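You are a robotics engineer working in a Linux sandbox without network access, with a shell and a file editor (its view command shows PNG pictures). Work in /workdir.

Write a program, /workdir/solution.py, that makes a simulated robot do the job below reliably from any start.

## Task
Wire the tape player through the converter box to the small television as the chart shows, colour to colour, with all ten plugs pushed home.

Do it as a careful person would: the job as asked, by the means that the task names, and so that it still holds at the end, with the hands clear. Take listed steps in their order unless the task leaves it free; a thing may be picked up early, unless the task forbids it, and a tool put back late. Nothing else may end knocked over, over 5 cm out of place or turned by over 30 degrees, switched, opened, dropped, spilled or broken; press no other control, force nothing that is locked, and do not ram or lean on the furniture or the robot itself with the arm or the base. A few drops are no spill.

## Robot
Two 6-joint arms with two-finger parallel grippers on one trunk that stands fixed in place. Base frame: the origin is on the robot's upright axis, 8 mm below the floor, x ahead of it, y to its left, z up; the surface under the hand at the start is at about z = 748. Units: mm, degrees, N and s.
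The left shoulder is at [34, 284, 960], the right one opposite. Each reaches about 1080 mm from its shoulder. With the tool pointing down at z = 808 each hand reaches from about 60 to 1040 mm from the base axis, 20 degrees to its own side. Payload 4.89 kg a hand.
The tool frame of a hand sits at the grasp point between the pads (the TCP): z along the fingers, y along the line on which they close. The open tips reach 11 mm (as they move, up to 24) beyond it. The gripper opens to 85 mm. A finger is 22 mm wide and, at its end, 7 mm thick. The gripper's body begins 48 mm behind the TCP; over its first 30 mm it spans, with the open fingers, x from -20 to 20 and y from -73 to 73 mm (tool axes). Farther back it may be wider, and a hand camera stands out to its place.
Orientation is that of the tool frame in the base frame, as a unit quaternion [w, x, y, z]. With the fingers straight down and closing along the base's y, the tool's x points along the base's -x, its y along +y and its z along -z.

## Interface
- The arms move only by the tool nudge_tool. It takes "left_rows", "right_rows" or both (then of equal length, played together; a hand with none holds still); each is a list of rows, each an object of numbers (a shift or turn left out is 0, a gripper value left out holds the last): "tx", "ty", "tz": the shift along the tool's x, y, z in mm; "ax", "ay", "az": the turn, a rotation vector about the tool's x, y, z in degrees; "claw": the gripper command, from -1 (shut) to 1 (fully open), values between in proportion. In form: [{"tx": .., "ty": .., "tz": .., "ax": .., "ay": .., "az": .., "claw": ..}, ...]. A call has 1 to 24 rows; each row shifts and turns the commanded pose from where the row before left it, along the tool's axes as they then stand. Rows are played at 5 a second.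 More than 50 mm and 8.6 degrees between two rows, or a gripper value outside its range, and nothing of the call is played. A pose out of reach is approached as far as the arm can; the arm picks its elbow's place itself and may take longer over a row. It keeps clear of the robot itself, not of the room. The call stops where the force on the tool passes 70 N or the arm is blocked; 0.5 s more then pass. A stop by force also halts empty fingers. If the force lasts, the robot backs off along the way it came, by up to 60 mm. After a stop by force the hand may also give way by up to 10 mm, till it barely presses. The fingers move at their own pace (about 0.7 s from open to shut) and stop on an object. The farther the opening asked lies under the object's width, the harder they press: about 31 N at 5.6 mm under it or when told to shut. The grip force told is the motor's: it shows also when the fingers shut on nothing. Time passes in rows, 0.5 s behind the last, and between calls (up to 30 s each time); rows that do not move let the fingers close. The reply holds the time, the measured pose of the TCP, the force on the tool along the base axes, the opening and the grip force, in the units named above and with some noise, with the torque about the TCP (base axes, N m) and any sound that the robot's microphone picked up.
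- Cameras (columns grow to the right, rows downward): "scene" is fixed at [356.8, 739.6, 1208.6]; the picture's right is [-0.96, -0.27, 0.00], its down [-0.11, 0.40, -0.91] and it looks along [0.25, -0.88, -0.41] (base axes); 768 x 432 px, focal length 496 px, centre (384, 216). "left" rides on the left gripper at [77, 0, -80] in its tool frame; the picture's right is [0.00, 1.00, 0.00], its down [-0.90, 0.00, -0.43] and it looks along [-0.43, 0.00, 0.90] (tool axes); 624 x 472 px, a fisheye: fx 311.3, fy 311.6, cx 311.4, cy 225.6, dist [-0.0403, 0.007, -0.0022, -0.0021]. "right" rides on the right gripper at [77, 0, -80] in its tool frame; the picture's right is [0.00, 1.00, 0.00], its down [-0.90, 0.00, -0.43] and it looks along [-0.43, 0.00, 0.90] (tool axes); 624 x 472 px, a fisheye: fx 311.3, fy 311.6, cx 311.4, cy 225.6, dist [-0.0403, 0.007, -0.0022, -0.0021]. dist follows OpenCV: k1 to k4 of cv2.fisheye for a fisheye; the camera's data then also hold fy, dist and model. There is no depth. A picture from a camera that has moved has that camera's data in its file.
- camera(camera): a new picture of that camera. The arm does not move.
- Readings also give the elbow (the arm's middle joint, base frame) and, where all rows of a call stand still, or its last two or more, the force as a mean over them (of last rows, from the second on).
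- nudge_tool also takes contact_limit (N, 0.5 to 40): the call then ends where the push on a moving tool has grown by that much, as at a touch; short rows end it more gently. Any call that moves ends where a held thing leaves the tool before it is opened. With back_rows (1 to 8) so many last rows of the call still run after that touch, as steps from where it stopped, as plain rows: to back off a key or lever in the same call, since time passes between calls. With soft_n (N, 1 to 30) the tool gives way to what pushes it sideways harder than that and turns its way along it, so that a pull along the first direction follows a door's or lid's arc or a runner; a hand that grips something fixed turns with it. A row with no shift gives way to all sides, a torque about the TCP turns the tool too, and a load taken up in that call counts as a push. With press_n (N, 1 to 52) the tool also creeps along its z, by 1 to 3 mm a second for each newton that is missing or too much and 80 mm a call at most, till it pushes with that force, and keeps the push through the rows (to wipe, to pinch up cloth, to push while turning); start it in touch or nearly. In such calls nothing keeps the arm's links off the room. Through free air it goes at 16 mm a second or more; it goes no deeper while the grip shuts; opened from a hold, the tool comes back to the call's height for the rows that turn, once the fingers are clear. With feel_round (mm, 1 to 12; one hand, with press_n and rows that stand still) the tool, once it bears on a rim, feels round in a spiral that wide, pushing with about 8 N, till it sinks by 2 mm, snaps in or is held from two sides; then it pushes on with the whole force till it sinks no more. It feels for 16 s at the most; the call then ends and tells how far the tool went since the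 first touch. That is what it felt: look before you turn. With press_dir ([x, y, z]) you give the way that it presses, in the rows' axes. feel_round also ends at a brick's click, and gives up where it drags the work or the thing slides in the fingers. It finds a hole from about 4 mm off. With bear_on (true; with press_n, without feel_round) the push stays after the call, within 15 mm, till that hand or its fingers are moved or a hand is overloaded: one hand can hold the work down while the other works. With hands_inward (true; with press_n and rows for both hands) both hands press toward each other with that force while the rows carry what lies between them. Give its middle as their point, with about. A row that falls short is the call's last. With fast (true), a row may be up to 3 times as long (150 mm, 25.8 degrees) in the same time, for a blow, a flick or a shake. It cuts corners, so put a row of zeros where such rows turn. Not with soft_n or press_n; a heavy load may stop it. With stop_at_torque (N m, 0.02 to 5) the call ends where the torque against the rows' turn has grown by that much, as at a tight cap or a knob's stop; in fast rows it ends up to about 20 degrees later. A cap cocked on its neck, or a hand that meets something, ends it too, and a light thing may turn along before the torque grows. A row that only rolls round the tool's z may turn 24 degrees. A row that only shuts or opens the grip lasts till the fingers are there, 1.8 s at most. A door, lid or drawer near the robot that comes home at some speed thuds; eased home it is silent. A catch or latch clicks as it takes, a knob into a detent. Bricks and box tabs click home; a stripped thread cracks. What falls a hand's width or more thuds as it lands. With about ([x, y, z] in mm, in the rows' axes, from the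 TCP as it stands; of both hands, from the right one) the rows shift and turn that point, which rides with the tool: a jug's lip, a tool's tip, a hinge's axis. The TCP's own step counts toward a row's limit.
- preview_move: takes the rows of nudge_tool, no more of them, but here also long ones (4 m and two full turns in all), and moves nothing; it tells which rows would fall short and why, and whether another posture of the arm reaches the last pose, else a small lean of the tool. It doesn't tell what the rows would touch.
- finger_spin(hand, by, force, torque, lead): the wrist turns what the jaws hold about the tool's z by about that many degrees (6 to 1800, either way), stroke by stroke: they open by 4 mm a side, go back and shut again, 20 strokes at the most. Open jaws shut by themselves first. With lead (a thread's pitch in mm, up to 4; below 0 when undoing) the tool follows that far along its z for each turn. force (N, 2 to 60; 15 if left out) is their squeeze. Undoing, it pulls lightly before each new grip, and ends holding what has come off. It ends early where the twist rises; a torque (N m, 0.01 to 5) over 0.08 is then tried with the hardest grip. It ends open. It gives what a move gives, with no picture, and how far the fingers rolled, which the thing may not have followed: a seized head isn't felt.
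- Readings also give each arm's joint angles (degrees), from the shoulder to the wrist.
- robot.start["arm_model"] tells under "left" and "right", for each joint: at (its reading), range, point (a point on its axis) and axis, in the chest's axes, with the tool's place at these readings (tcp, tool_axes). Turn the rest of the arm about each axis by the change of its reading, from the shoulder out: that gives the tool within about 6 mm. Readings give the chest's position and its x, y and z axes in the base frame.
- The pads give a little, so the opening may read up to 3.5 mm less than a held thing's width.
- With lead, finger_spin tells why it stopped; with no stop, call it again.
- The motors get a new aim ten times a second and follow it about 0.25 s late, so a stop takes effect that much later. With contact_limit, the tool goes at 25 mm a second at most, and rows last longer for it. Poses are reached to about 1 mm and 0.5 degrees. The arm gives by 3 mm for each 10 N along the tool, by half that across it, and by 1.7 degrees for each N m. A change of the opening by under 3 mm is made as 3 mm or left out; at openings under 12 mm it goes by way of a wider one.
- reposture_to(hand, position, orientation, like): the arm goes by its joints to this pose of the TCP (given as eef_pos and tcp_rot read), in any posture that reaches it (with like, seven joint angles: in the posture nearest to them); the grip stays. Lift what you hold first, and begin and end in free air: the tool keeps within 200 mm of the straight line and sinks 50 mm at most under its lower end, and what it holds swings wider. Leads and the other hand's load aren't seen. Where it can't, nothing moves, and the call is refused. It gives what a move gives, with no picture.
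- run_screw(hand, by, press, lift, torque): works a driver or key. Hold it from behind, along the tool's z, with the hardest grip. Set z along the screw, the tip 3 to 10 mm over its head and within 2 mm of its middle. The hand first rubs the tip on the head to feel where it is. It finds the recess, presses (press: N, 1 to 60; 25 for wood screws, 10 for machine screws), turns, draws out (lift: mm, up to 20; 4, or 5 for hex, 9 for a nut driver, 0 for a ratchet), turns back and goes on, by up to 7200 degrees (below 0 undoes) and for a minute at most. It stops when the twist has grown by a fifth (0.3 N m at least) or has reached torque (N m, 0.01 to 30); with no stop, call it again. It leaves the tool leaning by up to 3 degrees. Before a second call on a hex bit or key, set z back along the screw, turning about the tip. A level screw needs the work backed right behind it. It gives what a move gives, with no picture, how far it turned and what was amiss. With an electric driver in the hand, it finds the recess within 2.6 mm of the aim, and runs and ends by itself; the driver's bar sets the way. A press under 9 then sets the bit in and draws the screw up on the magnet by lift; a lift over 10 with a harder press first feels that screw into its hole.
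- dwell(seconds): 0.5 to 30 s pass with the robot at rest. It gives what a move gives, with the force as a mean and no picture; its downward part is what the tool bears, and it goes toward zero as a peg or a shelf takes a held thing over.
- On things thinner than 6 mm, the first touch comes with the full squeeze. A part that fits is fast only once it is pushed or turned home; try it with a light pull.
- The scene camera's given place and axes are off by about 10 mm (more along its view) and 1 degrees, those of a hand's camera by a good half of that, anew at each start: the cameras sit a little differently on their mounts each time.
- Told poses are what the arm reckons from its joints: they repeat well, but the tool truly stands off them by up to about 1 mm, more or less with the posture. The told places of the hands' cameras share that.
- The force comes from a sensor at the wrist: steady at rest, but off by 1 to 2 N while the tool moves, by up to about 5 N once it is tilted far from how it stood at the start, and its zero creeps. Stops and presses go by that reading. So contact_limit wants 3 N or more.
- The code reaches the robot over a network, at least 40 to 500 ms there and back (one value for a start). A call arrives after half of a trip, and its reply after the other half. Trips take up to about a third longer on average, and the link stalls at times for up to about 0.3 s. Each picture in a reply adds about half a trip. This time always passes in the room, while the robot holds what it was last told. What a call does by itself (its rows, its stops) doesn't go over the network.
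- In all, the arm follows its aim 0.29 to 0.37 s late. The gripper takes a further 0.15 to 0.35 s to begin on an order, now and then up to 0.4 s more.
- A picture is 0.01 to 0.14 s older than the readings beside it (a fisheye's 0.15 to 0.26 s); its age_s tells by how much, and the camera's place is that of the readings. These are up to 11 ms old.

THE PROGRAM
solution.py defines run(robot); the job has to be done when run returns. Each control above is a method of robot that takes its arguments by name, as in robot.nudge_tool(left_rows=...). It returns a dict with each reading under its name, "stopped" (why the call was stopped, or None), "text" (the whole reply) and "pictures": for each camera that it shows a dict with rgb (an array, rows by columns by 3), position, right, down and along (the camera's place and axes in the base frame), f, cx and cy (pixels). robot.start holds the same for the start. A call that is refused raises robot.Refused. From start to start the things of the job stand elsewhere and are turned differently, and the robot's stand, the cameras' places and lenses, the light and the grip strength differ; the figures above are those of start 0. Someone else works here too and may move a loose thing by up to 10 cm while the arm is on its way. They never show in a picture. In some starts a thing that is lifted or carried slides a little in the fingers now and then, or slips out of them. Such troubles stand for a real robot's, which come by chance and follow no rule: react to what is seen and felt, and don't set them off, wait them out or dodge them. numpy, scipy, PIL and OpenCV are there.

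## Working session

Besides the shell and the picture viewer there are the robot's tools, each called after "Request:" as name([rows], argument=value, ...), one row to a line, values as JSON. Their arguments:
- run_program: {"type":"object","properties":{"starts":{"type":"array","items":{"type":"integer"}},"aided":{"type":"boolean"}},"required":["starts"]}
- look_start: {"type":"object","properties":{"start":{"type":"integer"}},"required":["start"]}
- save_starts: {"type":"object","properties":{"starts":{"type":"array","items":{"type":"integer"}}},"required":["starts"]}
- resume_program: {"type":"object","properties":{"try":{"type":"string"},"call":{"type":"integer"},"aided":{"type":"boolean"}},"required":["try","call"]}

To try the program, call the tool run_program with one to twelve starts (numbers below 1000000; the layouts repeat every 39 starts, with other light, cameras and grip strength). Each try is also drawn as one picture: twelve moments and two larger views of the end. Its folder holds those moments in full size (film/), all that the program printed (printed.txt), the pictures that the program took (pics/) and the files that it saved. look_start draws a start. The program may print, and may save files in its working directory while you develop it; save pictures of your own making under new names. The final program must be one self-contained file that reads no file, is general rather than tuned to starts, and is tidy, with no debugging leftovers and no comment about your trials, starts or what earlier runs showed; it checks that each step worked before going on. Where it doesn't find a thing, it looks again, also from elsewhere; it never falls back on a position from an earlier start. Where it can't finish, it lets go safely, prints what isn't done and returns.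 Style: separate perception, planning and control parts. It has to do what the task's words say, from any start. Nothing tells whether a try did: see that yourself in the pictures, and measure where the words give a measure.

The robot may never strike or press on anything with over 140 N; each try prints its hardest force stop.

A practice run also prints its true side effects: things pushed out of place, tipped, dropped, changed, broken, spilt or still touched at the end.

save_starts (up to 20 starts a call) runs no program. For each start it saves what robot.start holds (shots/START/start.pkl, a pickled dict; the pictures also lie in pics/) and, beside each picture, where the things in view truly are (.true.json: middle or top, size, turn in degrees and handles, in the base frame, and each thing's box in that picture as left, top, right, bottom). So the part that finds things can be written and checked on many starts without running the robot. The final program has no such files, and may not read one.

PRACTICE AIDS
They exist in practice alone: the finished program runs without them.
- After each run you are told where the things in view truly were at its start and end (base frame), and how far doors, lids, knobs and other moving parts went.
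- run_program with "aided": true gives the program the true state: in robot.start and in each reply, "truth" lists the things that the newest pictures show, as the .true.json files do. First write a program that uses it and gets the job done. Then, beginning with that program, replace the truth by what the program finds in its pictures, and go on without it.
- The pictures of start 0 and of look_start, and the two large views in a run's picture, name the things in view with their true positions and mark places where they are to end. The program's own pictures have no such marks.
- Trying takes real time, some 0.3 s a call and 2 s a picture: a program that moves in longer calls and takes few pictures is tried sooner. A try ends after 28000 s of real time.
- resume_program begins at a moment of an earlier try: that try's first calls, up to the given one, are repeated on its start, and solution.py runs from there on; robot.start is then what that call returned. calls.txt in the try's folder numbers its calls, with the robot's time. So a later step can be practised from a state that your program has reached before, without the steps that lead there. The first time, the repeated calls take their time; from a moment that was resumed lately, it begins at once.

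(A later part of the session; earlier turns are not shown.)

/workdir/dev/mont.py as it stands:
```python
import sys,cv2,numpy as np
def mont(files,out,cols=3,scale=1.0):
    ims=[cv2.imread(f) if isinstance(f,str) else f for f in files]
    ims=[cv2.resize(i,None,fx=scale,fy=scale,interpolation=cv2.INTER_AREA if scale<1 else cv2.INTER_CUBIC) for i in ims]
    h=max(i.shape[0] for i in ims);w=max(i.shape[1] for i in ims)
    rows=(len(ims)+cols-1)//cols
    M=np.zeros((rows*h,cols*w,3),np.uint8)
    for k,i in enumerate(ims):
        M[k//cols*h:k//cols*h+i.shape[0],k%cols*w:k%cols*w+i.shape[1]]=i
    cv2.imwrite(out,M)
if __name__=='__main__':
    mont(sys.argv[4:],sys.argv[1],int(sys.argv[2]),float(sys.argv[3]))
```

View /workdir/dev/m.png

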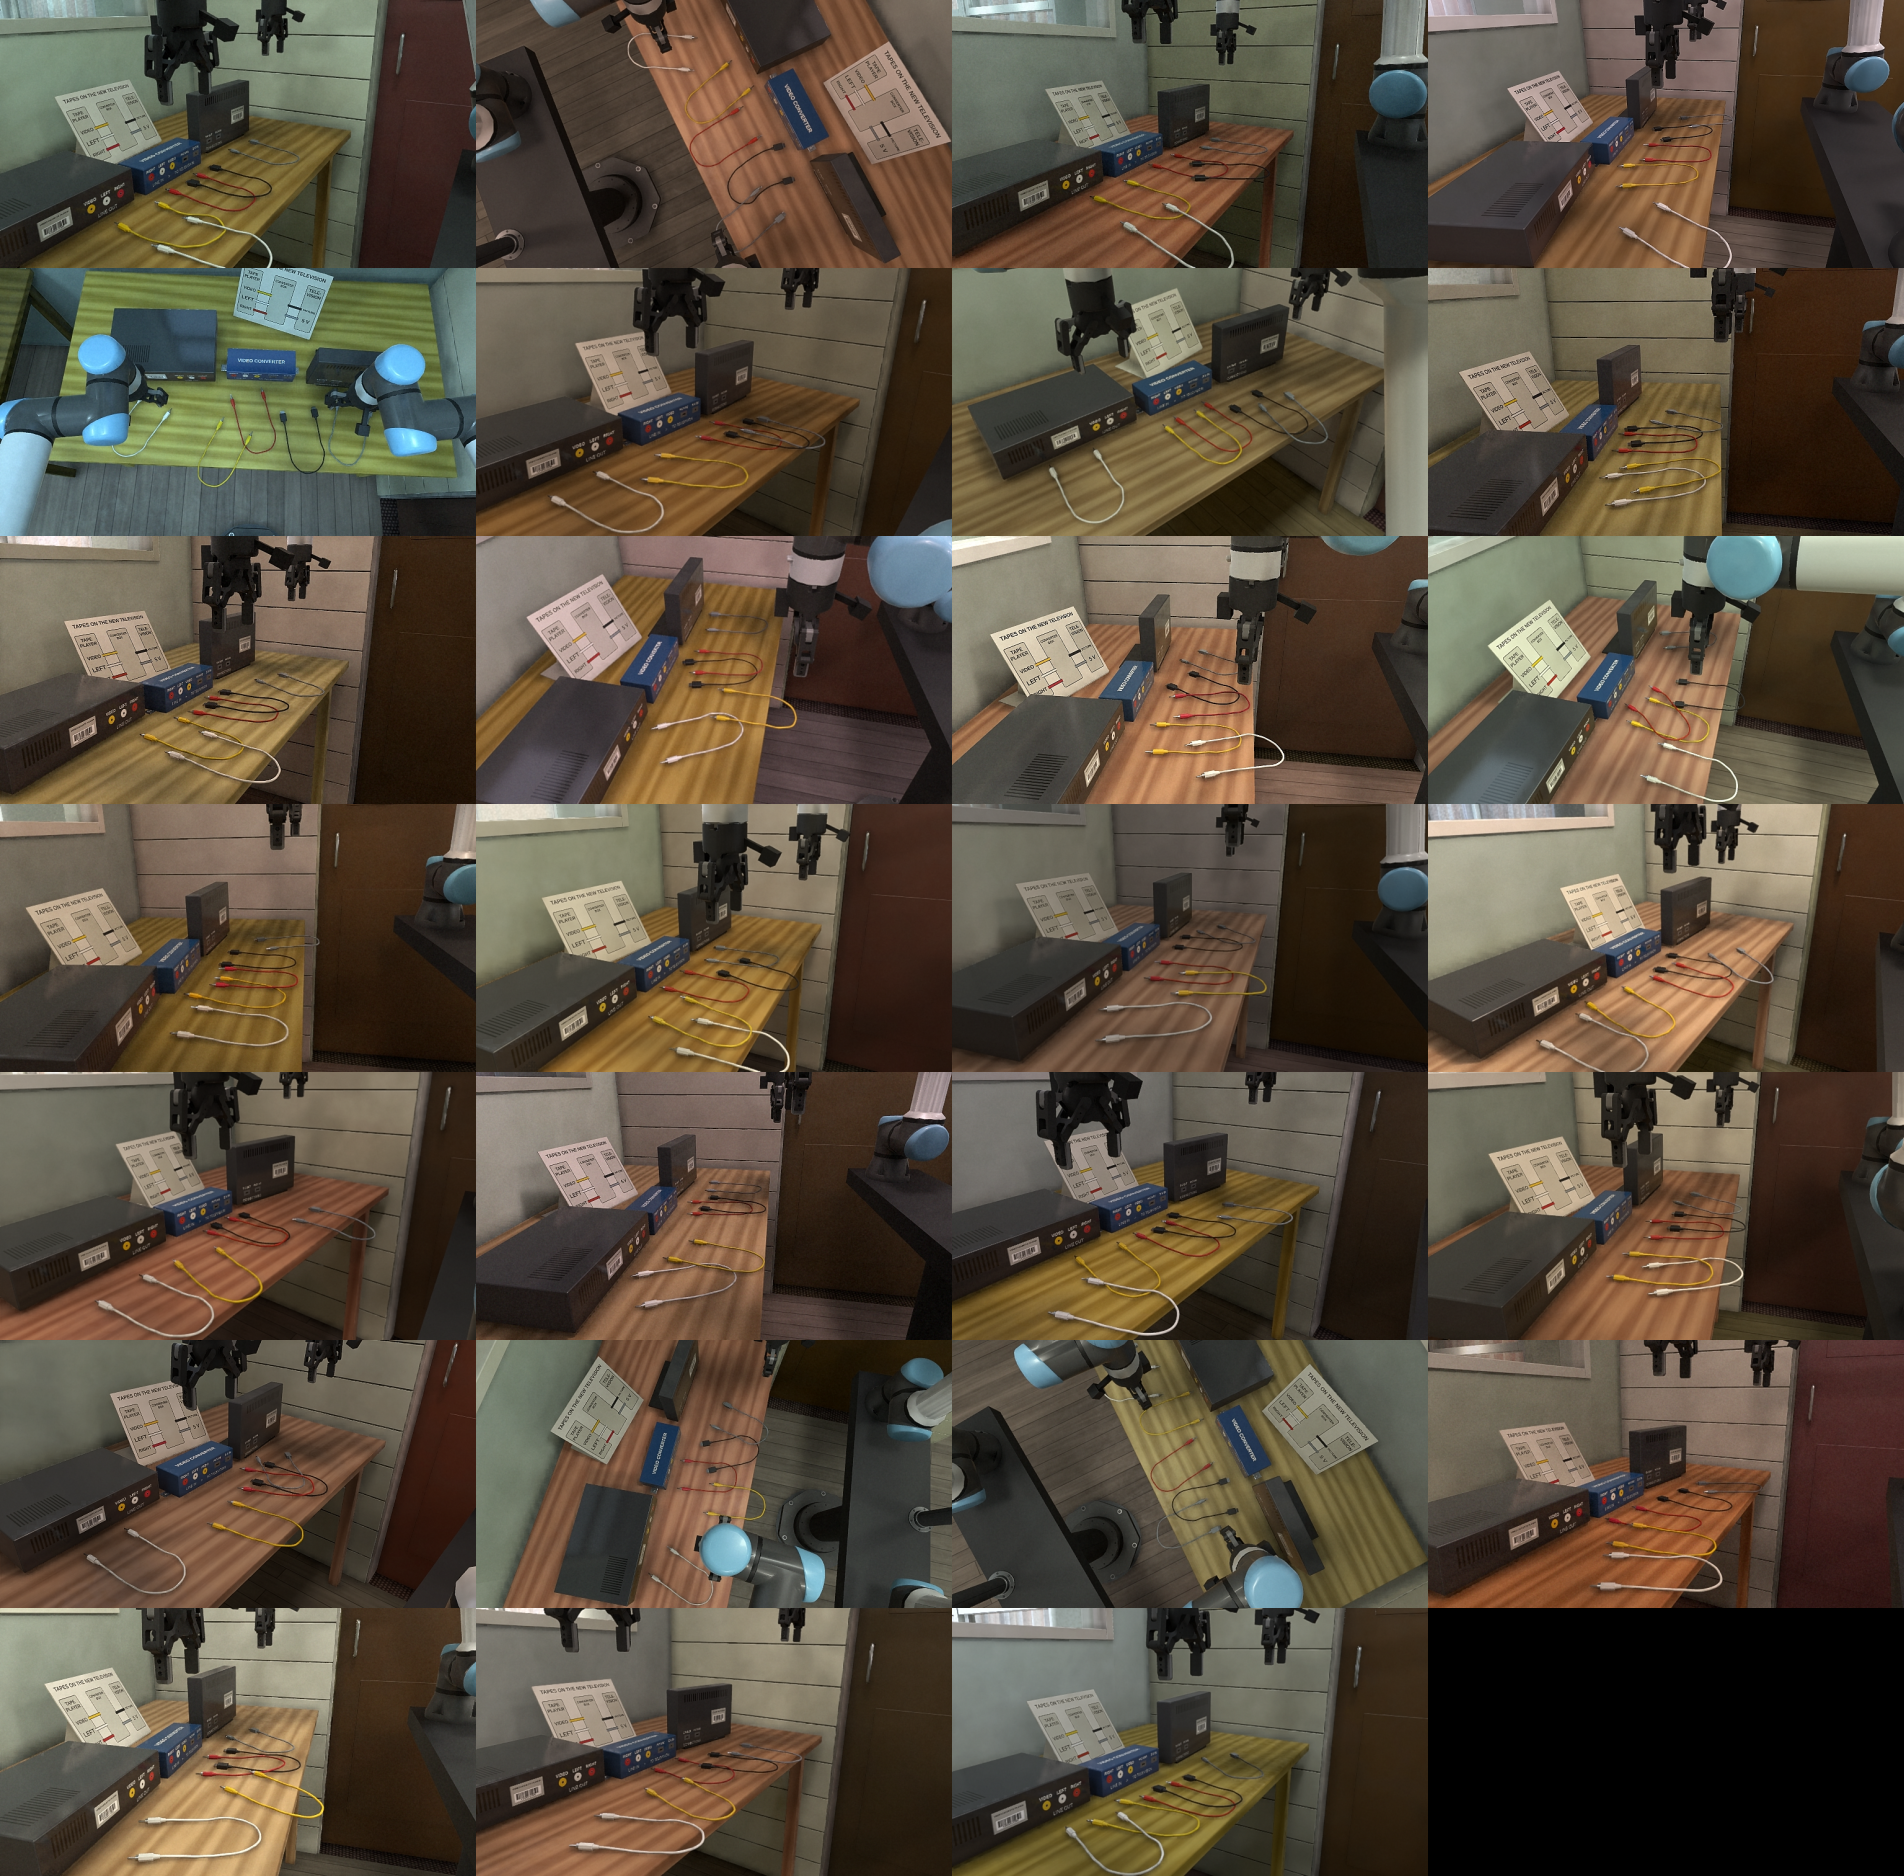

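```bash
cd /workdir; cat > dev/lib0.py <<'E'
import numpy as np, cv2, pickle, time
from scipy.spatial.transform import Rotation as Rot

def quat_R(q):
    return Rot.from_quat([q[1],q[2],q[3],q[0]]).as_matrix()
def tool_R(yaw,tilt,roll=0):
    return Rot.from_euler('ZXY',[yaw,roll,-tilt],degrees=True).as_matrix()@np.diag([-1.,1,-1])
class Cam:
    def __init__(s,p):
        s.p=np.array(p['position'],float); s.R=np.array([p['right'],p['down'],p['along']],float).T
        s.f=np.array([p['f'],p.get('fy',p['f'])]); s.c=np.array([p['cx'],p['cy']]); s.k=np.array(p['dist']) if p.get('model')=='fisheye' else None
        s.rgb=p.get('rgb')
    def project(s,P):
        q=(np.asarray(P,float)-s.p)@s.R
        if s.k is None: return q[...,:2]/q[...,2:]*s.f+s.c
        r=np.hypot(q[...,0],q[...,1])+1e-9; t=np.arctan2(r,q[...,2]); t2=t*t
        d=t*(1+t2*(s.k[0]+t2*(s.k[1]+t2*(s.k[2]+t2*s.k[3]))))
        return q[...,:2]*(d/r)[...,None]*s.f+s.c
    def ray(s,uv):
        m=(np.asarray(uv,float)-s.c)/s.f
        if s.k is None:
            q=np.concatenate([m,np.ones(m.shape[:-1]+(1,))],-1); q/=np.linalg.norm(q,axis=-1,keepdims=True); return q@s.R.T
        d=np.linalg.norm(m,axis=-1)+1e-9; t=d.copy()
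        for _ in range(10):
            t2=t*t; t=d/(1+t2*(s.k[0]+t2*(s.k[1]+t2*(s.k[2]+t2*s.k[3]))))
        q=np.concatenate([m*(np.sin(t)/d)[...,None],np.cos(t)[...,None]],-1)
        return q@s.R.T
def triang(cams,uvs):
    A=np.zeros((3,3));b=np.zeros(3)
    for c,uv in zip(cams,uvs):
        d=c.ray(uv);M=np.eye(3)-np.outer(d,d);A+=M;b+=M@c.p
    return np.linalg.solve(A,b)
class Rig:
    def __init__(s,robot):
        s.r=robot; s.last=robot.start; s.log=[]
    def pose(s,h):
        return np.array(s.last[h+'_eef_pos'],float),quat_R(s.last[h+'_tcp_rot'])
    def call(s,name,**k):
        t=time.time(); rep=getattr(s.r,name)(**k)
        if 'left_eef_pos' in rep: s.last=rep
        s.dt=time.time()-t
        return rep
    def rows(s,h,way,claw=None,step=45,turn=8):
        p,R=s.pose(h); rows=[]
        for P,Q in way:
            P=np.array(P,float)
            rv=Rot.from_matrix(R.T@Q).as_rotvec(degrees=True)
            n=int(max(1,np.ceil(np.linalg.norm(P-p)/step),np.ceil(np.linalg.norm(rv)/turn)))
            dR=Rot.from_rotvec(rv/n,degrees=True).as_matrix(); d=(P-p)/n
            for i in range(n):
                t=R.T@d; row=dict(zip(['tx','ty','tz','ax','ay','az'],map(float,[*t,*(rv/n)])))
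                if claw is not None: row['claw']=claw
                rows.append(row); R=R@dR
            p=P
        return rows
    def move(s,h,P,Q=None,claw=None,step=45,**k):
        if Q is None: Q=s.pose(h)[1]
        rows=s.rows(h,[(P,Q)],claw,step)
        for i in range(0,len(rows),24):
            rep=s.call('nudge_tool',**{h+'_rows':rows[i:i+24]},**k)
            if rep['stopped']: break
        p,R=s.pose(h)
        print('move',h,np.round(P,1),'->',p,'rot err',np.round(Rot.from_matrix(R@Q.T).as_rotvec(degrees=True),2),'F',rep[h+'_wrist_force'],'w',rep[h+'_grip_width'],rep['stopped'],'t',rep['time_s'],'real %.1f'%s.dt,list(rep.get('pictures',{})))
        return rep
    def snap(s,h,tag=''):
        rep=s.call('camera',camera=h)
        s.log.append((tag,h,dict(s.last,pictures=None),rep)); pickle.dump(s.log,open('log.pkl','wb'))
        print('snap',len(s.log)-1,tag,h,'real %.1f'%s.dt)
        return rep
E
python3 - <<'E'
import sys; sys.path.insert(0,'dev')
from lib0 import *
s=pickle.load(open('shots/0/start.pkl','rb'))
L=Cam(s['pictures']['left']);S=Cam(s['pictures']['scene'])
for a,b in [((271,338),(248,275)),((299,340),(234,288)),((328,342),(218,300))]:
    print(triang([L,S],[a,b]))
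for k in range(0,39,4):
    s=pickle.load(open(f'shots/{k}/start.pkl','rb'))
    for h in ['left','right']:
        c=Cam(s['pictures'][h]);R=quat_R(s[h+'_tcp_rot'])
        print(k,h,np.round(R.T@(c.p-s[h+'_eef_pos']),1),np.round((R.T@c.R).ravel(),3),c.f,c.c,c.k)
E
```

```text
[756.50458287 138.80417465 796.10852707]
[759.24588388 177.02373816 795.21571349]
[761.01251717 216.49843692 798.10486501]
0 left [ 76.9   1.2 -80.3] [-0.001 -0.903 -0.429  1.    -0.    -0.002  0.002 -0.429  0.903] [311.3 311.6] [311.4 225.6] [-0.0403  0.007  -0.0022 -0.0021]
0 right [ 78.    0.7 -79.5] [-0.001 -0.903 -0.43   1.    -0.    -0.001  0.001 -0.43   0.903] [311.3 311.6] [311.4 225.6] [-0.0403  0.007  -0.0022 -0.0021]
4 left [ 76.9   1.6 -80.5] [-0.    -0.903 -0.43   1.     0.    -0.001  0.001 -0.43   0.903] [311.3 311.6] [311.4 225.6] [-0.0403  0.007  -0.0022 -0.0021]
4 right [ 78.    0.5 -79.4] [ 0.    -0.902 -0.432  1.     0.     0.     0.    -0.432  0.902] [311.3 311.6] [311.4 225.6] [-0.0403  0.007  -0.0022 -0.0021]
8 left [ 77.1   1.4 -80.2] [ 0.002 -0.903 -0.429  1.     0.002  0.001 -0.001 -0.429  0.903] [311.3 311.6] [311.4 225.6] [-0.0403  0.007  -0.0022 -0.0021]
8 right [ 77.7   0.8 -79.3] [ 0.002 -0.903 -0.43   1.     0.001  0.002 -0.001 -0.43   0.903] [311.3 311.6] [311.4 225.6] [-0.0403  0.007  -0.0022 -0.0021]
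12 left [ 77.1   1.3 -80.5] [-0.001 -0.902 -0.432  1.    -0.001  0.    -0.001 -0.432  0.902] [311.3 311.6] [311.4 225.6] [-0.0403  0.007  -0.0022 -0.0021]
12 right [ 78.1   0.8 -79.5] [-0.001 -0.902 -0.431  1.    -0.002  0.    -0.001 -0.431  0.902] [311.3 311.6] [311.4 225.6] [-0.0403  0.007  -0.0022 -0.0021]
16 left [ 76.8   1.4 -80.1] [ 0.001 -0.902 -0.431  1.    -0.     0.002 -0.002 -0.431  0.902] [311.3 311.6] [311.4 225.6] [-0.0403  0.007  -0.0022 -0.0021]
16 right [ 77.7   1.  -79.4] [ 0.    -0.902 -0.431  1.    -0.     0.001 -0.001 -0.431  0.902] [311.3 311.6] [311.4 225.6] [-0.0403  0.007  -0.0022 -0.0021]
20 left [ 76.9   1.2 -80.2] [-0.    -0.902 -0.431  1.    -0.001  0.    -0.001 -0.431  0.902] [311.3 311.6] [311.4 225.6] [-0.0403  0.007  -0.0022 -0.0021]
20 right [ 77.7   0.7 -79.4] [-0.001 -0.902 -0.432  1.    -0.002  0.001 -0.002 -0.432  0.902] [311.3 311.6] [311.4 225.6] [-0.0403  0.007  -0.0022 -0.0021]
24 left [ 76.8   1.3 -80.5] [ 0.002 -0.903 -0.429  1.     0.002  0.     0.001 -0.429  0.903] [311.3 311.6] [311.4 225.6] [-0.0403  0.007  -0.0022 -0.0021]
24 right [ 78.3   0.7 -79.5] [ 0.001 -0.902 -0.431  1.     0.001  0.     0.    -0.431  0.902] [311.3 311.6] [311.4 225.6] [-0.0403  0.007  -0.0022 -0.0021]
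28 left [ 76.7   1.4 -80.1] [-0.001 -0.902 -0.431  1.    -0.    -0.002  0.002 -0.431  0.902] [311.3 311.6] [311.4 225.6] [-0.0403  0.007  -0.0022 -0.0021]
28 right [ 78.2   0.7 -79.3] [-0.002 -0.902 -0.431  1.    -0.001 -0.002  0.001 -0.431  0.902] [311.3 311.6] [311.4 225.6] [-0.0403  0.007  -0.0022 -0.0021]
32 left [ 76.7   1.1 -80.3] [ 0.001 -0.903 -0.429  1.     0.001 -0.     0.    -0.429  0.903] [311.3 311.6] [311.4 225.6] [-0.0403  0.007  -0.0022 -0.0021]
32 right [ 77.8   0.9 -79.3] [-0.    -0.903 -0.43   1.     0.    -0.     0.    -0.43   0.903] [311.3 311.6] [311.4 225.6] [-0.0403  0.007  -0.0022 -0.0021]
36 left [ 77.2   1.1 -80.5] [-0.001 -0.903 -0.429  1.    -0.001 -0.001  0.    -0.429  0.903] [311.3 311.6] [311.4 225.6] [-0.0403  0.007  -0.0022 -0.0021]
36 right [ 77.9   0.9 -79.5] [-0.001 -0.903 -0.429  1.    -0.    -0.001  0.    -0.429  0.903] [311.3 311.6] [311.4 225.6] [-0.0403  0.007  -0.0022 -0.0021]
```

```bash
cd /workdir; cat dev/lib0.py > solution.py; cat >> solution.py <<'E'

def run(robot):
    g=Rig(robot)
    print([t for t in robot.start['truth']][:1] if 'truth' in robot.start else None)
    rep=g.move('left',[620,177,900],tool_R(0,20)); print(rep['text']); print({k:v for k,v in rep.items() if k not in('pictures','text','truth')})
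    rep=g.snap('left','player far'); print(rep['text'], list(rep))
    g.move('left',[700,177,840],tool_R(0,40)); g.snap('left','player near')
    g.move('left',[700,-30,840],tool_R(0,40)); g.snap('left','conv near')
    g.move('left',[600,250,1000],tool_R(0,0))
    g.move('right',[620,-260,900],tool_R(0,20)); g.snap('right','tv far')
    g.move('right',[700,-270,830],tool_R(0,40)); g.snap('right','tv near')
    g.move('right',[710,-120,830],tool_R(0,40)); g.snap('right','conv near')
    g.snap('scene')
    g.move('right',[640,-130,790],tool_R(0,0)); g.snap('right','hdmi')
    g.move('right',[660,-317,790],tool_R(0,0)); g.snap('right','barrel')
    g.move('right',[660,-428,790],tool_R(0,0)); g.snap('right','usb')
    g.move('left',[690,333,790],tool_R(0,0)); g.snap('left','rca')
    g.move('left',[660,333,800],tool_R(0,20),claw=-0.7); g.call('dwell',seconds=1); g.snap('left','rca')
    g.snap('scene')
    print(robot.preview_move(left_rows=[dict(tx=-500)]))
E
```

```text
(no output)
```

Request:
run_program(starts=[0], aided=true)

```text
start 0: the program ran to its end; ended at 27 s after 27 calls; force stops 0; side effects: none; picture: runs/003_start0/film.png
truly, at the start (base frame, mm): white audio lead middle [554.0, 274.0, 750.0]; white audio plug middle [674.0, 333.0, 754.0], turned -88.0 degrees; white audio plug middle [678.0, 223.0, 754.0], turned -88.0 degrees; yellow video lead middle [585.0, 147.0, 750.0]; yellow video plug middle [719.0, 158.0, 754.0], turned -110.0 degrees; yellow video plug middle [682.0, 55.0, 754.0], turned -110.0 degrees; red audio lead middle [574.0, -23.0, 750.0]; red audio plug middle [705.0, 5.0, 754.0], turned -102.0 degrees; red audio plug middle [682.0, -102.0, 754.0], turned -102.0 degrees; black picture lead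 middle [474.0, -80.0, 751.0]; black picture plug middle [591.0, -20.0, 754.0], turned -87.0 degrees; black picture plug middle [595.0, -130.0, 754.0], turned -88.0 degrees; grey power lead middle [504.0, -375.0, 750.0]; grey power plug middle [623.0, -317.0, 754.0], turned -89.0 degrees; grey power plug middle [625.0, -428.0, 754.0], turned -89.0 degrees; small television middle [789.0, -357.0, 847.0], turned -93.0 degrees
truly, at the end (base frame, mm): white audio lead middle [554.0, 274.0, 750.0]; white audio plug middle [674.0, 333.0, 754.0], turned -88.0 degrees; white audio plug middle [678.0, 223.0, 754.0], turned -88.0 degrees; yellow video lead middle [585.0, 147.0, 750.0]; yellow video plug middle [719.0, 158.0, 754.0], turned -110.0 degrees; yellow video plug middle [682.0, 55.0, 754.0], turned -110.0 degrees; red audio lead middle [574.0, -23.0, 750.0]; red audio plug middle [705.0, 5.0, 754.0], turned -102.0 degrees; black picture lead middle [474.0, -80.0, 751.0]; grey power lead middle [504.0, -375.0, 750.0]; grey power plug middle [623.0, -317.0, 754.0], turned -89.0 degrees; grey power plug middle [625.0, -428.0, 754.0], turned -89.0 degrees; small television middle [789.0, -357.0, 847.0], turned -93.0 degrees; tape player middle [895.0, 260.0, 793.0], turned -95.0 degrees; wiring chart middle [1031.0, -184.0, 854.0], turned -85.0 degrees
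by 94.0 mm and 0.0 degrees; no clear posture reaches the last pose from here)', 'truth': [{'name': 'white audio lead', 'centre': [554.0, 274.0, 750.0], 'corners': [[650.0, 332.0, 754.0], [486.0, 303.0, 750.0], [500.0, 231.0, 750.0], [654.0, 222.0, 754.0]], 'top_z': 754.0}, {'name': 'white audio plug', 'centre': [674.0, 333.0, 754.0], 'size': [12.0, 12.0, 52.0], 'yaw': -88.0, 'tilt': 90, 'foot_top_z': [748.0, 760.0]}, {'name': 'white audio plug', 'centre': [678.0, 223.0, 754.0], 'size': [12.0, 12.0, 52.0], 'yaw': -88.0, 'tilt': 90, 'foot_top_z': [748.0, 760.0]}, {'name': 'yellow video lead', 'centre': [585.0, 147.0, 750.0], 'corners': [[532.0, 201.0, 750.0], [514.0, 135.0, 750.0], [659.0, 63.0, 754.0], [696.0, 166.0, 754.0]], 'top_z': 754.0}, {'name': 'yellow video plug', 'centre': [719.0, 158.0, 754.0], 'size': [12.0, 12.0, 52.0], 'yaw': -110.0, 'tilt': 90, 'foot_top_z': [748.0, 760.0]}, {'name': 'yellow video plug', 'centre': [682.0, 55.0, 754.0], 'size': [12.0, 12.0, 52.0], 'yaw': -110.0, 'tilt': 90, 'foot_top_z': [748.0, 760.0]}, {'name': 'red audio lead', 'centre': [574.0, -23.0, 750.0], 'corners': [[522.0, 29.0, 750.0], [506.0, -49.0, 750.0], [658.0, -97.0, 754.0], [681.0, 10.0, 754.0]], 'top_z': 754.0}, {'name': 'red audio plug', 'centre': [705.0, 5.0, 754.0], 'size': [12.0, 12.0, 52.0], 'yaw': -102.0, 'tilt': 90, 'foot_top_z': [748.0, 760.0]}, {'name': 'black picture lead', 'centre': [474.0, -80.0, 751.0], 'corners': [[570.0, -21.0, 754.0], [406.0, -50.0, 747.0], [419.0, -123.0, 749.0], [574.0, -131.0, 754.0]], 'top_z': 754.0}, {'name': 'grey power lead', 'centre': [504.0, -375.0, 750.0], 'corners': [[601.0, -318.0, 754.0], [451.0, -331.0, 750.0], [437.0, -409.0, 750.0], [603.0, -428.0, 754.0]], 'top_z': 754.0}, {'name': 'grey power plug', 'centre': [623.0, -317.0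, 754.0], 'size': [12.0, 12.0, 48.0], 'yaw': -89.0, 'tilt': 90, 'foot_top_z': [748.0, 760.0]}, {'name': 'grey power plug', 'centre': [625.0, -428.0, 754.0], 'size': [17.0, 12.0, 47.0], 'yaw': -89.0, 'tilt': 90, 'foot_top_z': [748.0, 760.0]}, {'name': 'small television', 'centre': [789.0, -357.0, 847.0], 'size': [290.0, 140.0, 198.0], 'yaw': -93.0, 'tilt': 0, 'foot_top_z': [748.0, 946.0]}, {'name': 'tape player', 'centre': [895.0, 260.0, 793.0], 'size': [360.0, 240.0, 90.0], 'yaw': -95.0, 'tilt': 0, 'foot_top_z': [748.0, 838.0]}, {'name': 'wiring chart', 'centre': [1031.0, -184.0, 854.0], 'size': [300.0, 163.0, 213.0], 'yaw': -85.0, 'tilt': 0, 'foot_top_z': [748.0, 961.0]}], 'pictures': {}}
```

```bash
cd /workdir; ls runs/003_start0 runs/003_start0/*/ | head -120 | tr '\n' ' '; cut -c1-600 runs/003_start0/printed.txt; head runs/003_start0/calls.txt | cut -c1-200
```

```text
runs/003_start0: calls.txt film film.png log.pkl pics printed.txt solution.py  runs/003_start0/film/: 00_0s.png 01_5s.png 02_5s.png 03_10s.png 04_14s.png 05_14s.png 06_20s.png 07_20s.png 08_26s.png 09_27s.png 10_27s.png 11_27s.png  runs/003_start0/pics/: 000_left.json 000_left.png 000_right.json 000_right.png 000_scene.json 000_scene.png 002_left.json 002_left.png 004_left.json 004_left.png 007_left.json 007_left.png 010_right.json 010_right.png 013_right.json 013_right.png 015_right.json 015_right.png 016_scene.json 016_scene.png 018_right.json 018_right.png 020_right.json 020_right.png 023_right.json 023_right.png 025_left.json 025_left.png 029_left.json 029_left.png 030_scene.json 030_scene.png [{'name': 'white audio lead', 'centre': [554.0, 274.0, 750.0], 'corners': [[650.0, 332.0, 754.0], [486.0, 303.0, 750.0], [500.0, 231.0, 750.0], [654.0, 222.0, 754.0]], 'top_z': 754.0}]
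move left [620 177 900] -> [619.4 176.9 900.6] rot err [0.  0.3 0. ] F [-1.9, 0.4, 0.6] w 85.2 None t 1.5 real 1.0 []
time_s: 1.5
left_eef_pos: [619.4, 176.9, 900.6]
left_tcp_rot: [0.171, 0.0, 0.985, 0.0]
left_wrist_force: [-1.9, 0.4, 0.6]
left_ft_torque: [-0.04, -0.2, -0.02]
left_grip_width: 85.2
left_grasp_force: 0.1
left_joint angles: [12.5, 18.8, 0.0, 114.0, 152.1, 94.2, 11.8]
left_elbow: [193.0, 382.9, 1362.2]
right_eef_pos: [612.3, -371.4, 1097.5]
right_tcp_rot: [0.0, 0.0, 1.0, 0.0]
right_wrist_force: [-0.3, -0.7, 0.3]
right_ft_torque: [0.09, -0.05, -0.02]
right_grip_width: 85.2
right_grasp_force: 0.1
right_joint angles: [-9.0, 6.5, 0.0, 89.7, 96.3, 90.0, -9.0]
right_elbow: [109.1, -421.0, 1382.1]
left joints allow a turn about the tool's z of: [180.0, -160.0]
chest position: [0.0, -0.0, 960.0]
chest axes: [[1.0, 0.0, 0.0], [0.0, 1.0, 0.0001], [0.0, -0.0001, 1.0]]
{'stopped': None, 'time_s': 1.5, 'left_eef_pos': [619.4, 176.9, 900.6], 'left_tcp_rot': [0.171, 0.0, 0.985, 0.0], 'left_wrist_force': [-1.9, 0.4, 0.6], 'left_ft_torque': [-0.04, -0.2, -0.02], 'left_grip_width': 85.2, 'left_grasp_force': 0.1, 'left_joint angles': [12.5, 18.8, 0.0, 114.0, 152.1, 94.2, 11.8], 'left_elbow': [193.0, 382.9, 1362.2], 'right_eef_pos': [612.3, -371.4, 1097.5], 'right_tcp_rot': [0.0, 0.0, 1.0, 0.0], 'right_wrist_force': [-0.3, -0.7, 0.3], 'right_ft_torque': [0.09, -0.05, -0.02], 'right_grip_width': 85.2, 'right_grasp_force': 0.1, 'right_joint angles': [-9.0, 6.5, 0.0, 8
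snap 0 player far left real 1.0
taken ['stopped', 'text', 'taken', 'truth', 'pictures']
move left [700 177 840] -> [700.9 176.7 839.5] rot err [0.11 0.01 0.04] F [-3.6, 0.5, 0.5] w 85.2 None t 3.1 real 0.8 []
snap 1 player near left real 0.8
move left [700 -30 840] -> [699.5 -30.5 840.6] rot err [ 0.11 -0.13  0.04] F [-3.4, 1.3, 1.2] w 85.2 None t 5.3 real 1.3 []
snap 2 conv near left real 0.9
move left [ 600  250 1000] -> [599.9 251.6 998.9] rot err [-0.46 -0.46  0.  ] F [0.1, 0.2, 0.3] w 85.2 None t 8.0 real 1.6 []
move right [ 620 -260  900] -> [ 619.3 -260.1  900.5] rot err [-0.23  0.3  -0.04] F [-0.2, -0.5, 0.1] w 85.2 None t 10.2 real 1.3 []
snap 3 tv far right real 0.8
move right [ 700 -270  830] -> [ 700.2 -269.5  830.3] rot err [ 0.04  0.01 -0.11] F [0.5, 0.9, 0.5] w 85.2 None t 11.9 real 1.0 []
snap 4 tv near right real 0.8
move right [ 710 -120  830] -> [ 709.9 -119.7  830.4] rot err [-0.03 -0.13 -0.25] F [0.0, -0.2, 0.6] w 85.2 None t 13.9 real 1.2 []
snap 5 conv near right real 0.8
snap 6  scene real 0.5
move right [ 640 -130  790] -> [ 640.  -131.2  789.3] rot err [ 0.34 -0.34  0.23] F [-0.1, -0.4, -0.2] w 85.2 None t 16.3 real 1.2 []
snap 7 hdmi right real 0.7
move right [ 660 -317  790] -> [ 660.8 -317.4  790.5] rot err [0.   0.11 0.34] F [-0.2, 0.1, 0.3] w 85.2 None t 18.3 real 1.1 []
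snap 8 barrel right real 0.7
move right [ 660 -428  790] -> [ 659.8 -428.1  790.7] rot err [-0.23  0.11 -0.23] F [-0.3, -0.4, -0.1] w 85.2 None t 20.1 real 1.0 []
snap 9 usb right real 0.8
move left [690 333 790] -> [689.4 333.8 789.7] rot err [0.   0.23 0.  ] F [0.0, 0.7, 0.4] w 85.2 None t 22.3 real 1.5 []
snap 10 rca left real 0.8
move left [660 333 800] -> [659.6 333.1 800.1] rot err [-0.11  0.3  -0.02] F [-1.8, 1.2, 0.8] w 12.8 None t 24.6 real 1.3 []
snap 11 rca left real 0.9
snap 12  scene real 0.5
{'stopped': None, 'text': 'left hand would fall short: row 1 (row 1: joint 3 at its end (1 is at the shoulder); short by 94.0 mm and 0.0 degrees; no clear posture reaches the last pose from here)', 'left hand would fall short': 'row 1 (row 1: joint 3 at its end (1 is at the shoulder); short by 94.0 mm and 0.0 degrees; no clear posture reaches the last pose from here)', 'truth': [{'name': 'white audio lead', 'centre': [554.0, 274.0, 750.0], 'corners': [[650.0, 332.0, 754.0], [486.0, 303.0, 750.0], [500.0, 231.0, 750.0], [654.0, 222.0, 754.0]], 'top_z': 754.0}, {'name': 'white audio plug', 'cent
1 1.5 s nudge_tool
2 1.7 s camera
3 3.1 s nudge_tool
4 3.3 s camera
5 5.3 s nudge_tool
6 5.4 s camera
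7 8.0 s nudge_tool
8 10.2 s nudge_tool
9 10.3 s camera
10 11.9 s nudge_tool
```

View /workdir/runs/003_start0/film.png

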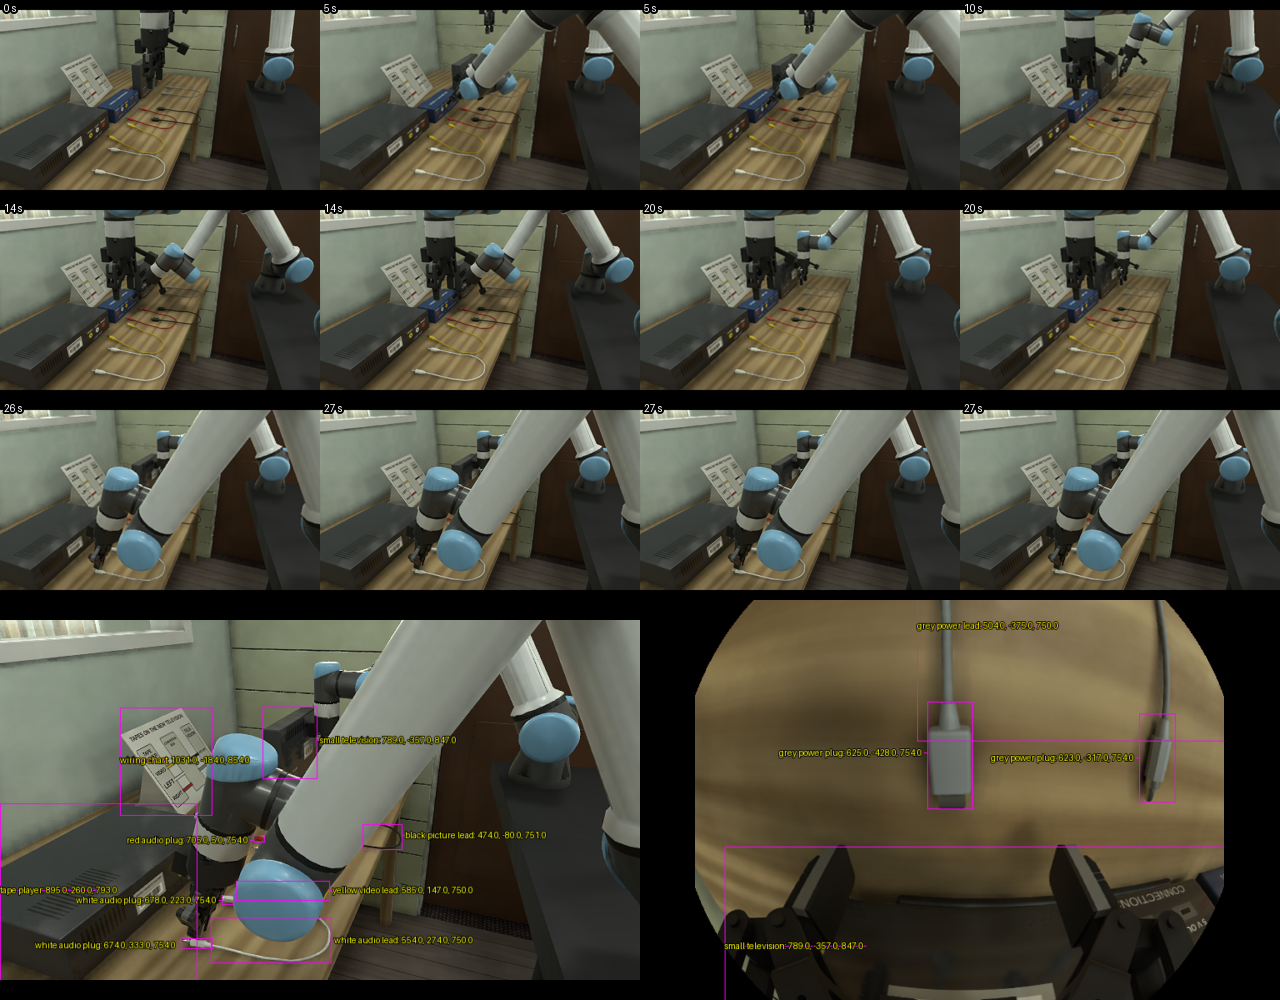

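```bash
cd /workdir; python3 - <<'E'
import cv2,glob
from dev.mont import mont
fs=sorted(f for f in glob.glob('runs/003_start0/pics/*.png') if 'scene' not in f and '000_' not in f)
ims=[cv2.imread(f)[::-1,::-1] for f in fs]
mont(ims[:6],'dev/m.png',3,1);mont(ims[6:],'dev/m2.png',3,1)
E
```

```text
(no output)
```

View /workdir/dev/m.png

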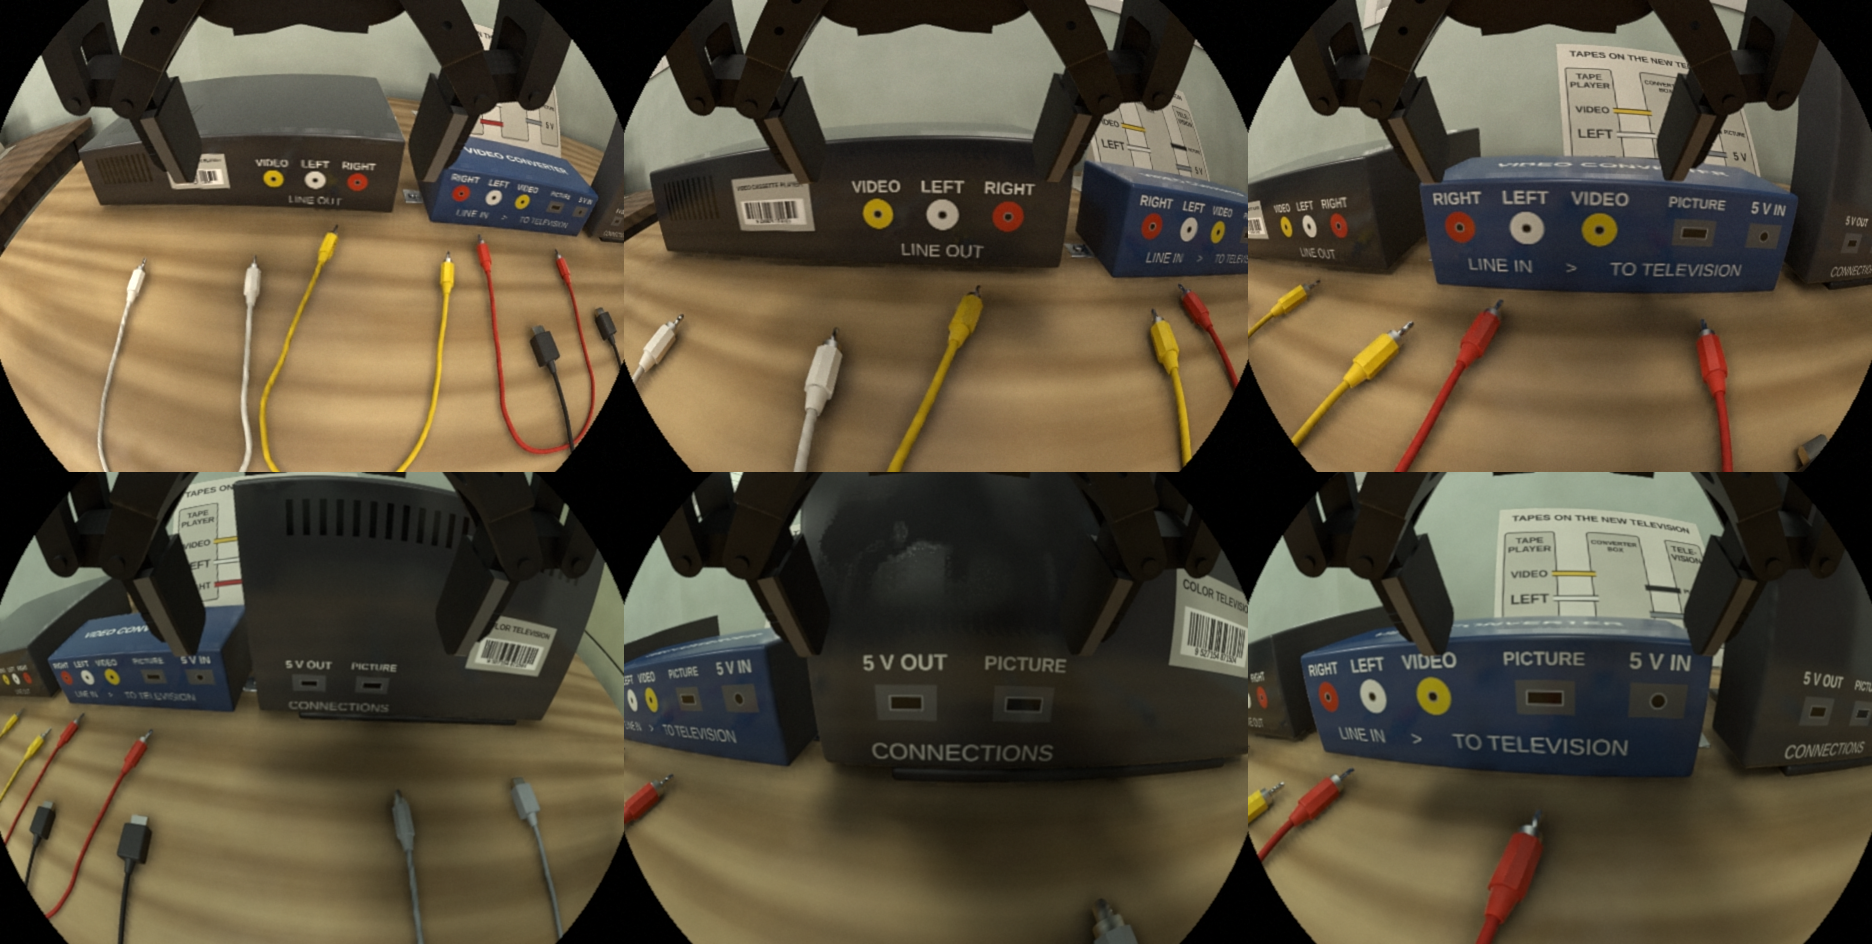

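View /workdir/dev/m2.png

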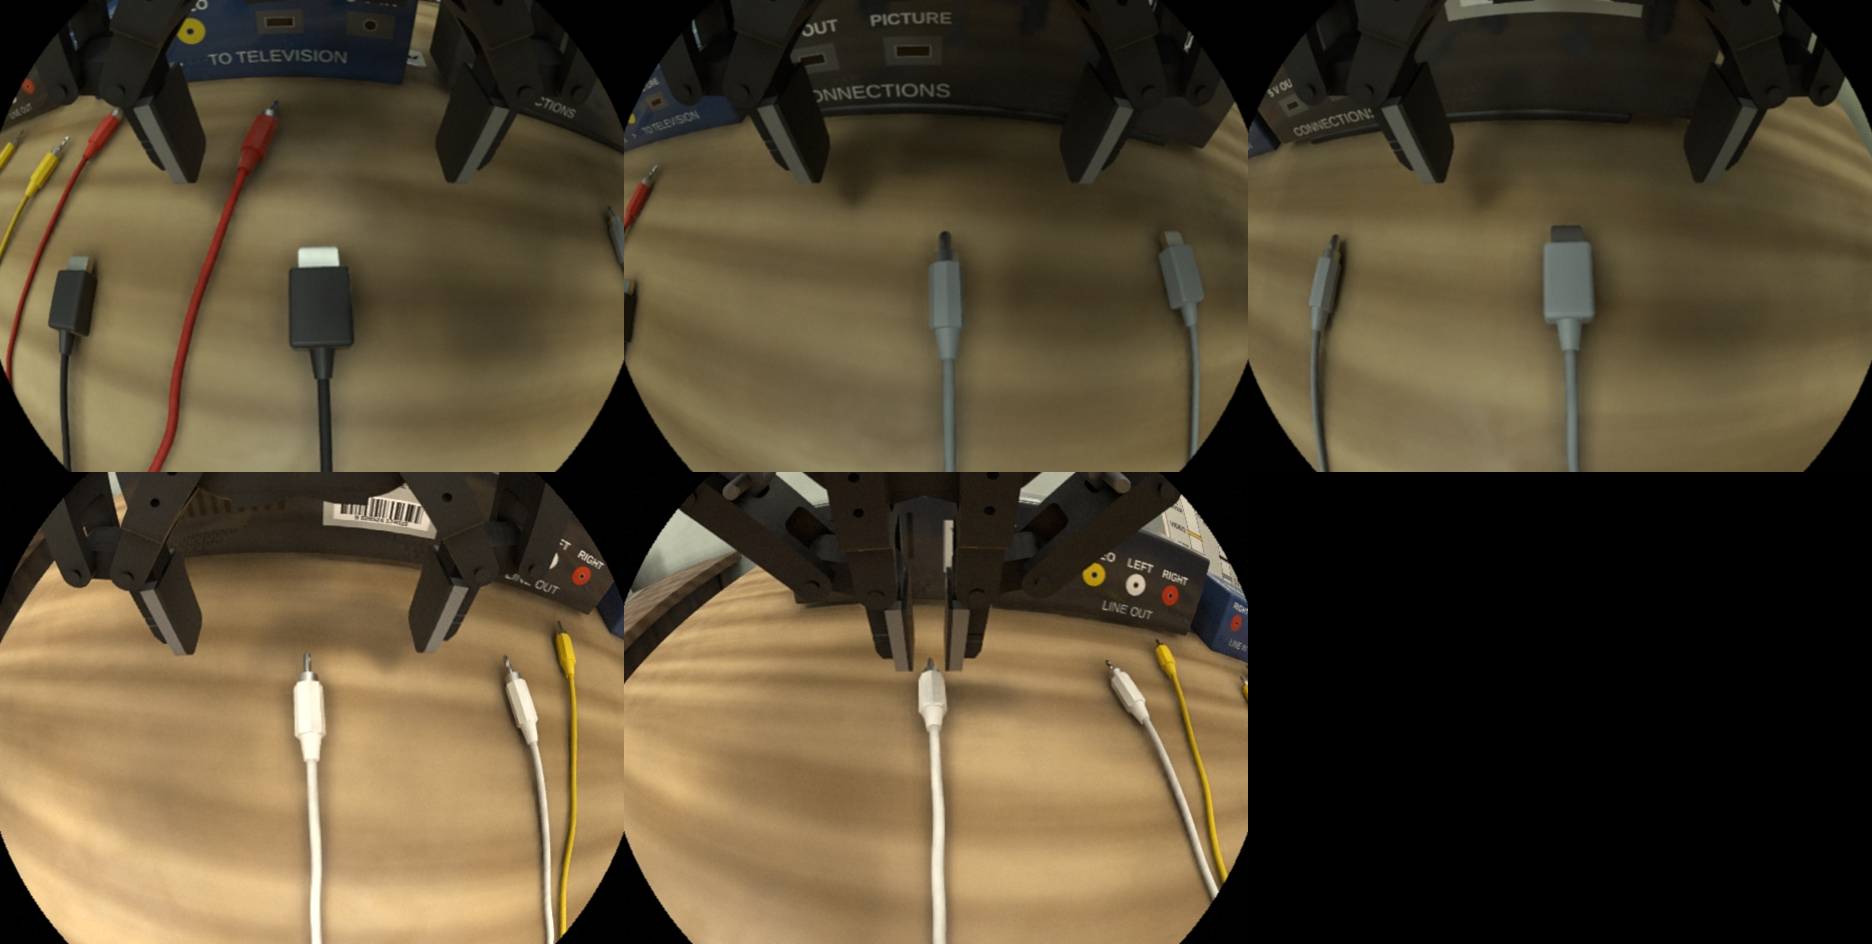

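```bash
cd /workdir; cat > dev/m1.py <<'E'
import sys; sys.path.insert(0,'dev')
from lib0 import *
from mont import mont
from scipy.optimize import least_squares
log=pickle.load(open('runs/003_start0/log.pkl','rb'))
st=pickle.load(open('shots/0/start.pkl','rb'))
cams=[Cam(l[3]['pictures'][l[1]]) for l in log]
hands=[l[1] for l in log]
cams+= [Cam(st['pictures']['left']),Cam(st['pictures']['right'])]; hands+=['left','right']
def rect(c,o,u,v,w,h,res):
    a,b=np.meshgrid(np.arange(-w,w+1e-6,res),np.arange(-h,h+1e-6,res))
    P=np.array(o)+a[...,None]*np.array(u)+b[...,None]*np.array(v)
    m=c.project(P).astype(np.float32)
    return cv2.remap(c.rgb,m[...,0],m[...,1],cv2.INTER_CUBIC)
f=lambda x,y:(623-x%624,471-y%472)
obs={0:dict(py=(273,178),pw=(315,179.5),pr=(357.5,182),cr=(461,193),cw=(493.5,197.5),cy=(522,201.5)),
1:dict(py=(877.5,213.5),pw=(942,214.5),pr=(1008,216.5),cr=(1152,226),cw=(1188.5,229.5),cy=(1217.5,232)),
2:dict(py=(1286,226.5),pw=(1309,226),pr=(1339,225.5),cr=(1459.5,227),cw=(1526.5,228),cy=(1599,229.5),ch=(1694,233),cb=(1763.5,236)),
5:dict(cr=(1327.5,696),cw=(1372.5,696),cy=(1433,696),ch=(1544.5,697.5),cb=(1658,701),tu=(1817.5,711.5)),
4:dict(cy=(651,699.5),ch=(688.5,699),cb=(738.5,699),tu=(906,702.5),th=(1023,704.5)),
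3:dict(cr=(66,677.5),cw=(87,677),cy=(112,676.5),ch=(153,677),cb=(200,677),tu=(309,683),th=(372,685)),
7:None}
for i in [0,1,2,3,4,5]:
    pass
names=sorted({k for o in obs.values() if o for k in o})
for h in ['left','right']:
  for n in names:
    ii=[i for i,o in obs.items() if o and n in o and hands[i]==h]
    if len(ii)>1:
        P=triang([cams[i] for i in ii],[f(*obs[i][n]) for i in ii])
        print(h,n,P.round(1),[np.round(cams[i].project(P)-f(*obs[i][n]),1) for i in ii])
ims=[]
for i,c,yaw in [(7,[595,-130,754],2),(8,[623,-317,754],1),(9,[625,-428,754],1),(10,[674,333,754],2)]:
    a=np.radians(yaw);u=np.array([np.cos(a),np.sin(a),0]);v=np.array([np.sin(a),-np.cos(a),0])
    im=rect(cams[i],c,u,v,45,18,0.1)[...,::-1].copy()
    for k in range(0,901,50): cv2.line(im,(k,0),(k,20 if k%100==50 else 10),(0,255,0)); cv2.putText(im,str(k//10-45),(k-10,35),0,0.4,(0,255,0))
    for k in range(30,361,50): cv2.line(im,(0,k),(15,k),(0,255,0))
    ims.append(im)
mont(ims,'dev/m.png',2,1)
E
python3 dev/m1.py
```

```text
left cr [753.   29.7 790.9] [array([-0.2, -0.5]), array([ 0.5, -0.9]), array([-0. ,  1.9])]
left cw [750.4 -10.3 790.5] [array([-0.3, -0.2]), array([ 0.4, -0.7]), array([0.1, 1.3])]
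left cy [747.7 -50.4 790.7] [array([-0.4, -0.1]), array([ 0.4, -0.7]), array([0.3, 1.1])]
left pr [764.  134.6 790.4] [array([-0.2, -0.7]), array([ 0.5, -1.2]), array([-0.2,  1.9])]
left pw [766.6 174.5 790.5] [array([-0.2, -1.1]), array([ 0.7, -1. ]), array([-0.3,  2. ])]
left py [769.8 214.4 790.4] [array([-0.3, -1.2]), array([ 0.9, -1. ]), array([-0.4,  2. ])]
right cb [ 724.8 -163.1  791.6] [array([ 0.8, -0.1]), array([-1.1,  2.8]), array([ 0.2, -1.7])]
right ch [ 730.8 -112.1  790.4] [array([ 0.8, -0.7]), array([-0.2,  1.7]), array([-0.3, -0.8])]
right cr [745.1  27.  789.4] [array([-0.6, -0.1]), array([0.3, 0. ])]
right cw [742.5 -13.5 789. ] [array([-0.2, -0.1]), array([0.1, 0. ])]
right cy [737.3 -55.5 789.6] [array([ 0.1, -0.7]), array([-0.6,  1.5]), array([ 0.3, -0.8])]
right th [ 721.  -310.8  787. ] [array([-0.9, -0.4]), array([0.5, 0.2])]
right tu [ 711.7 -257.8  793.3] [array([1. , 0.7]), array([-2. ,  3.4]), array([ 0.5, -2.3])]
```

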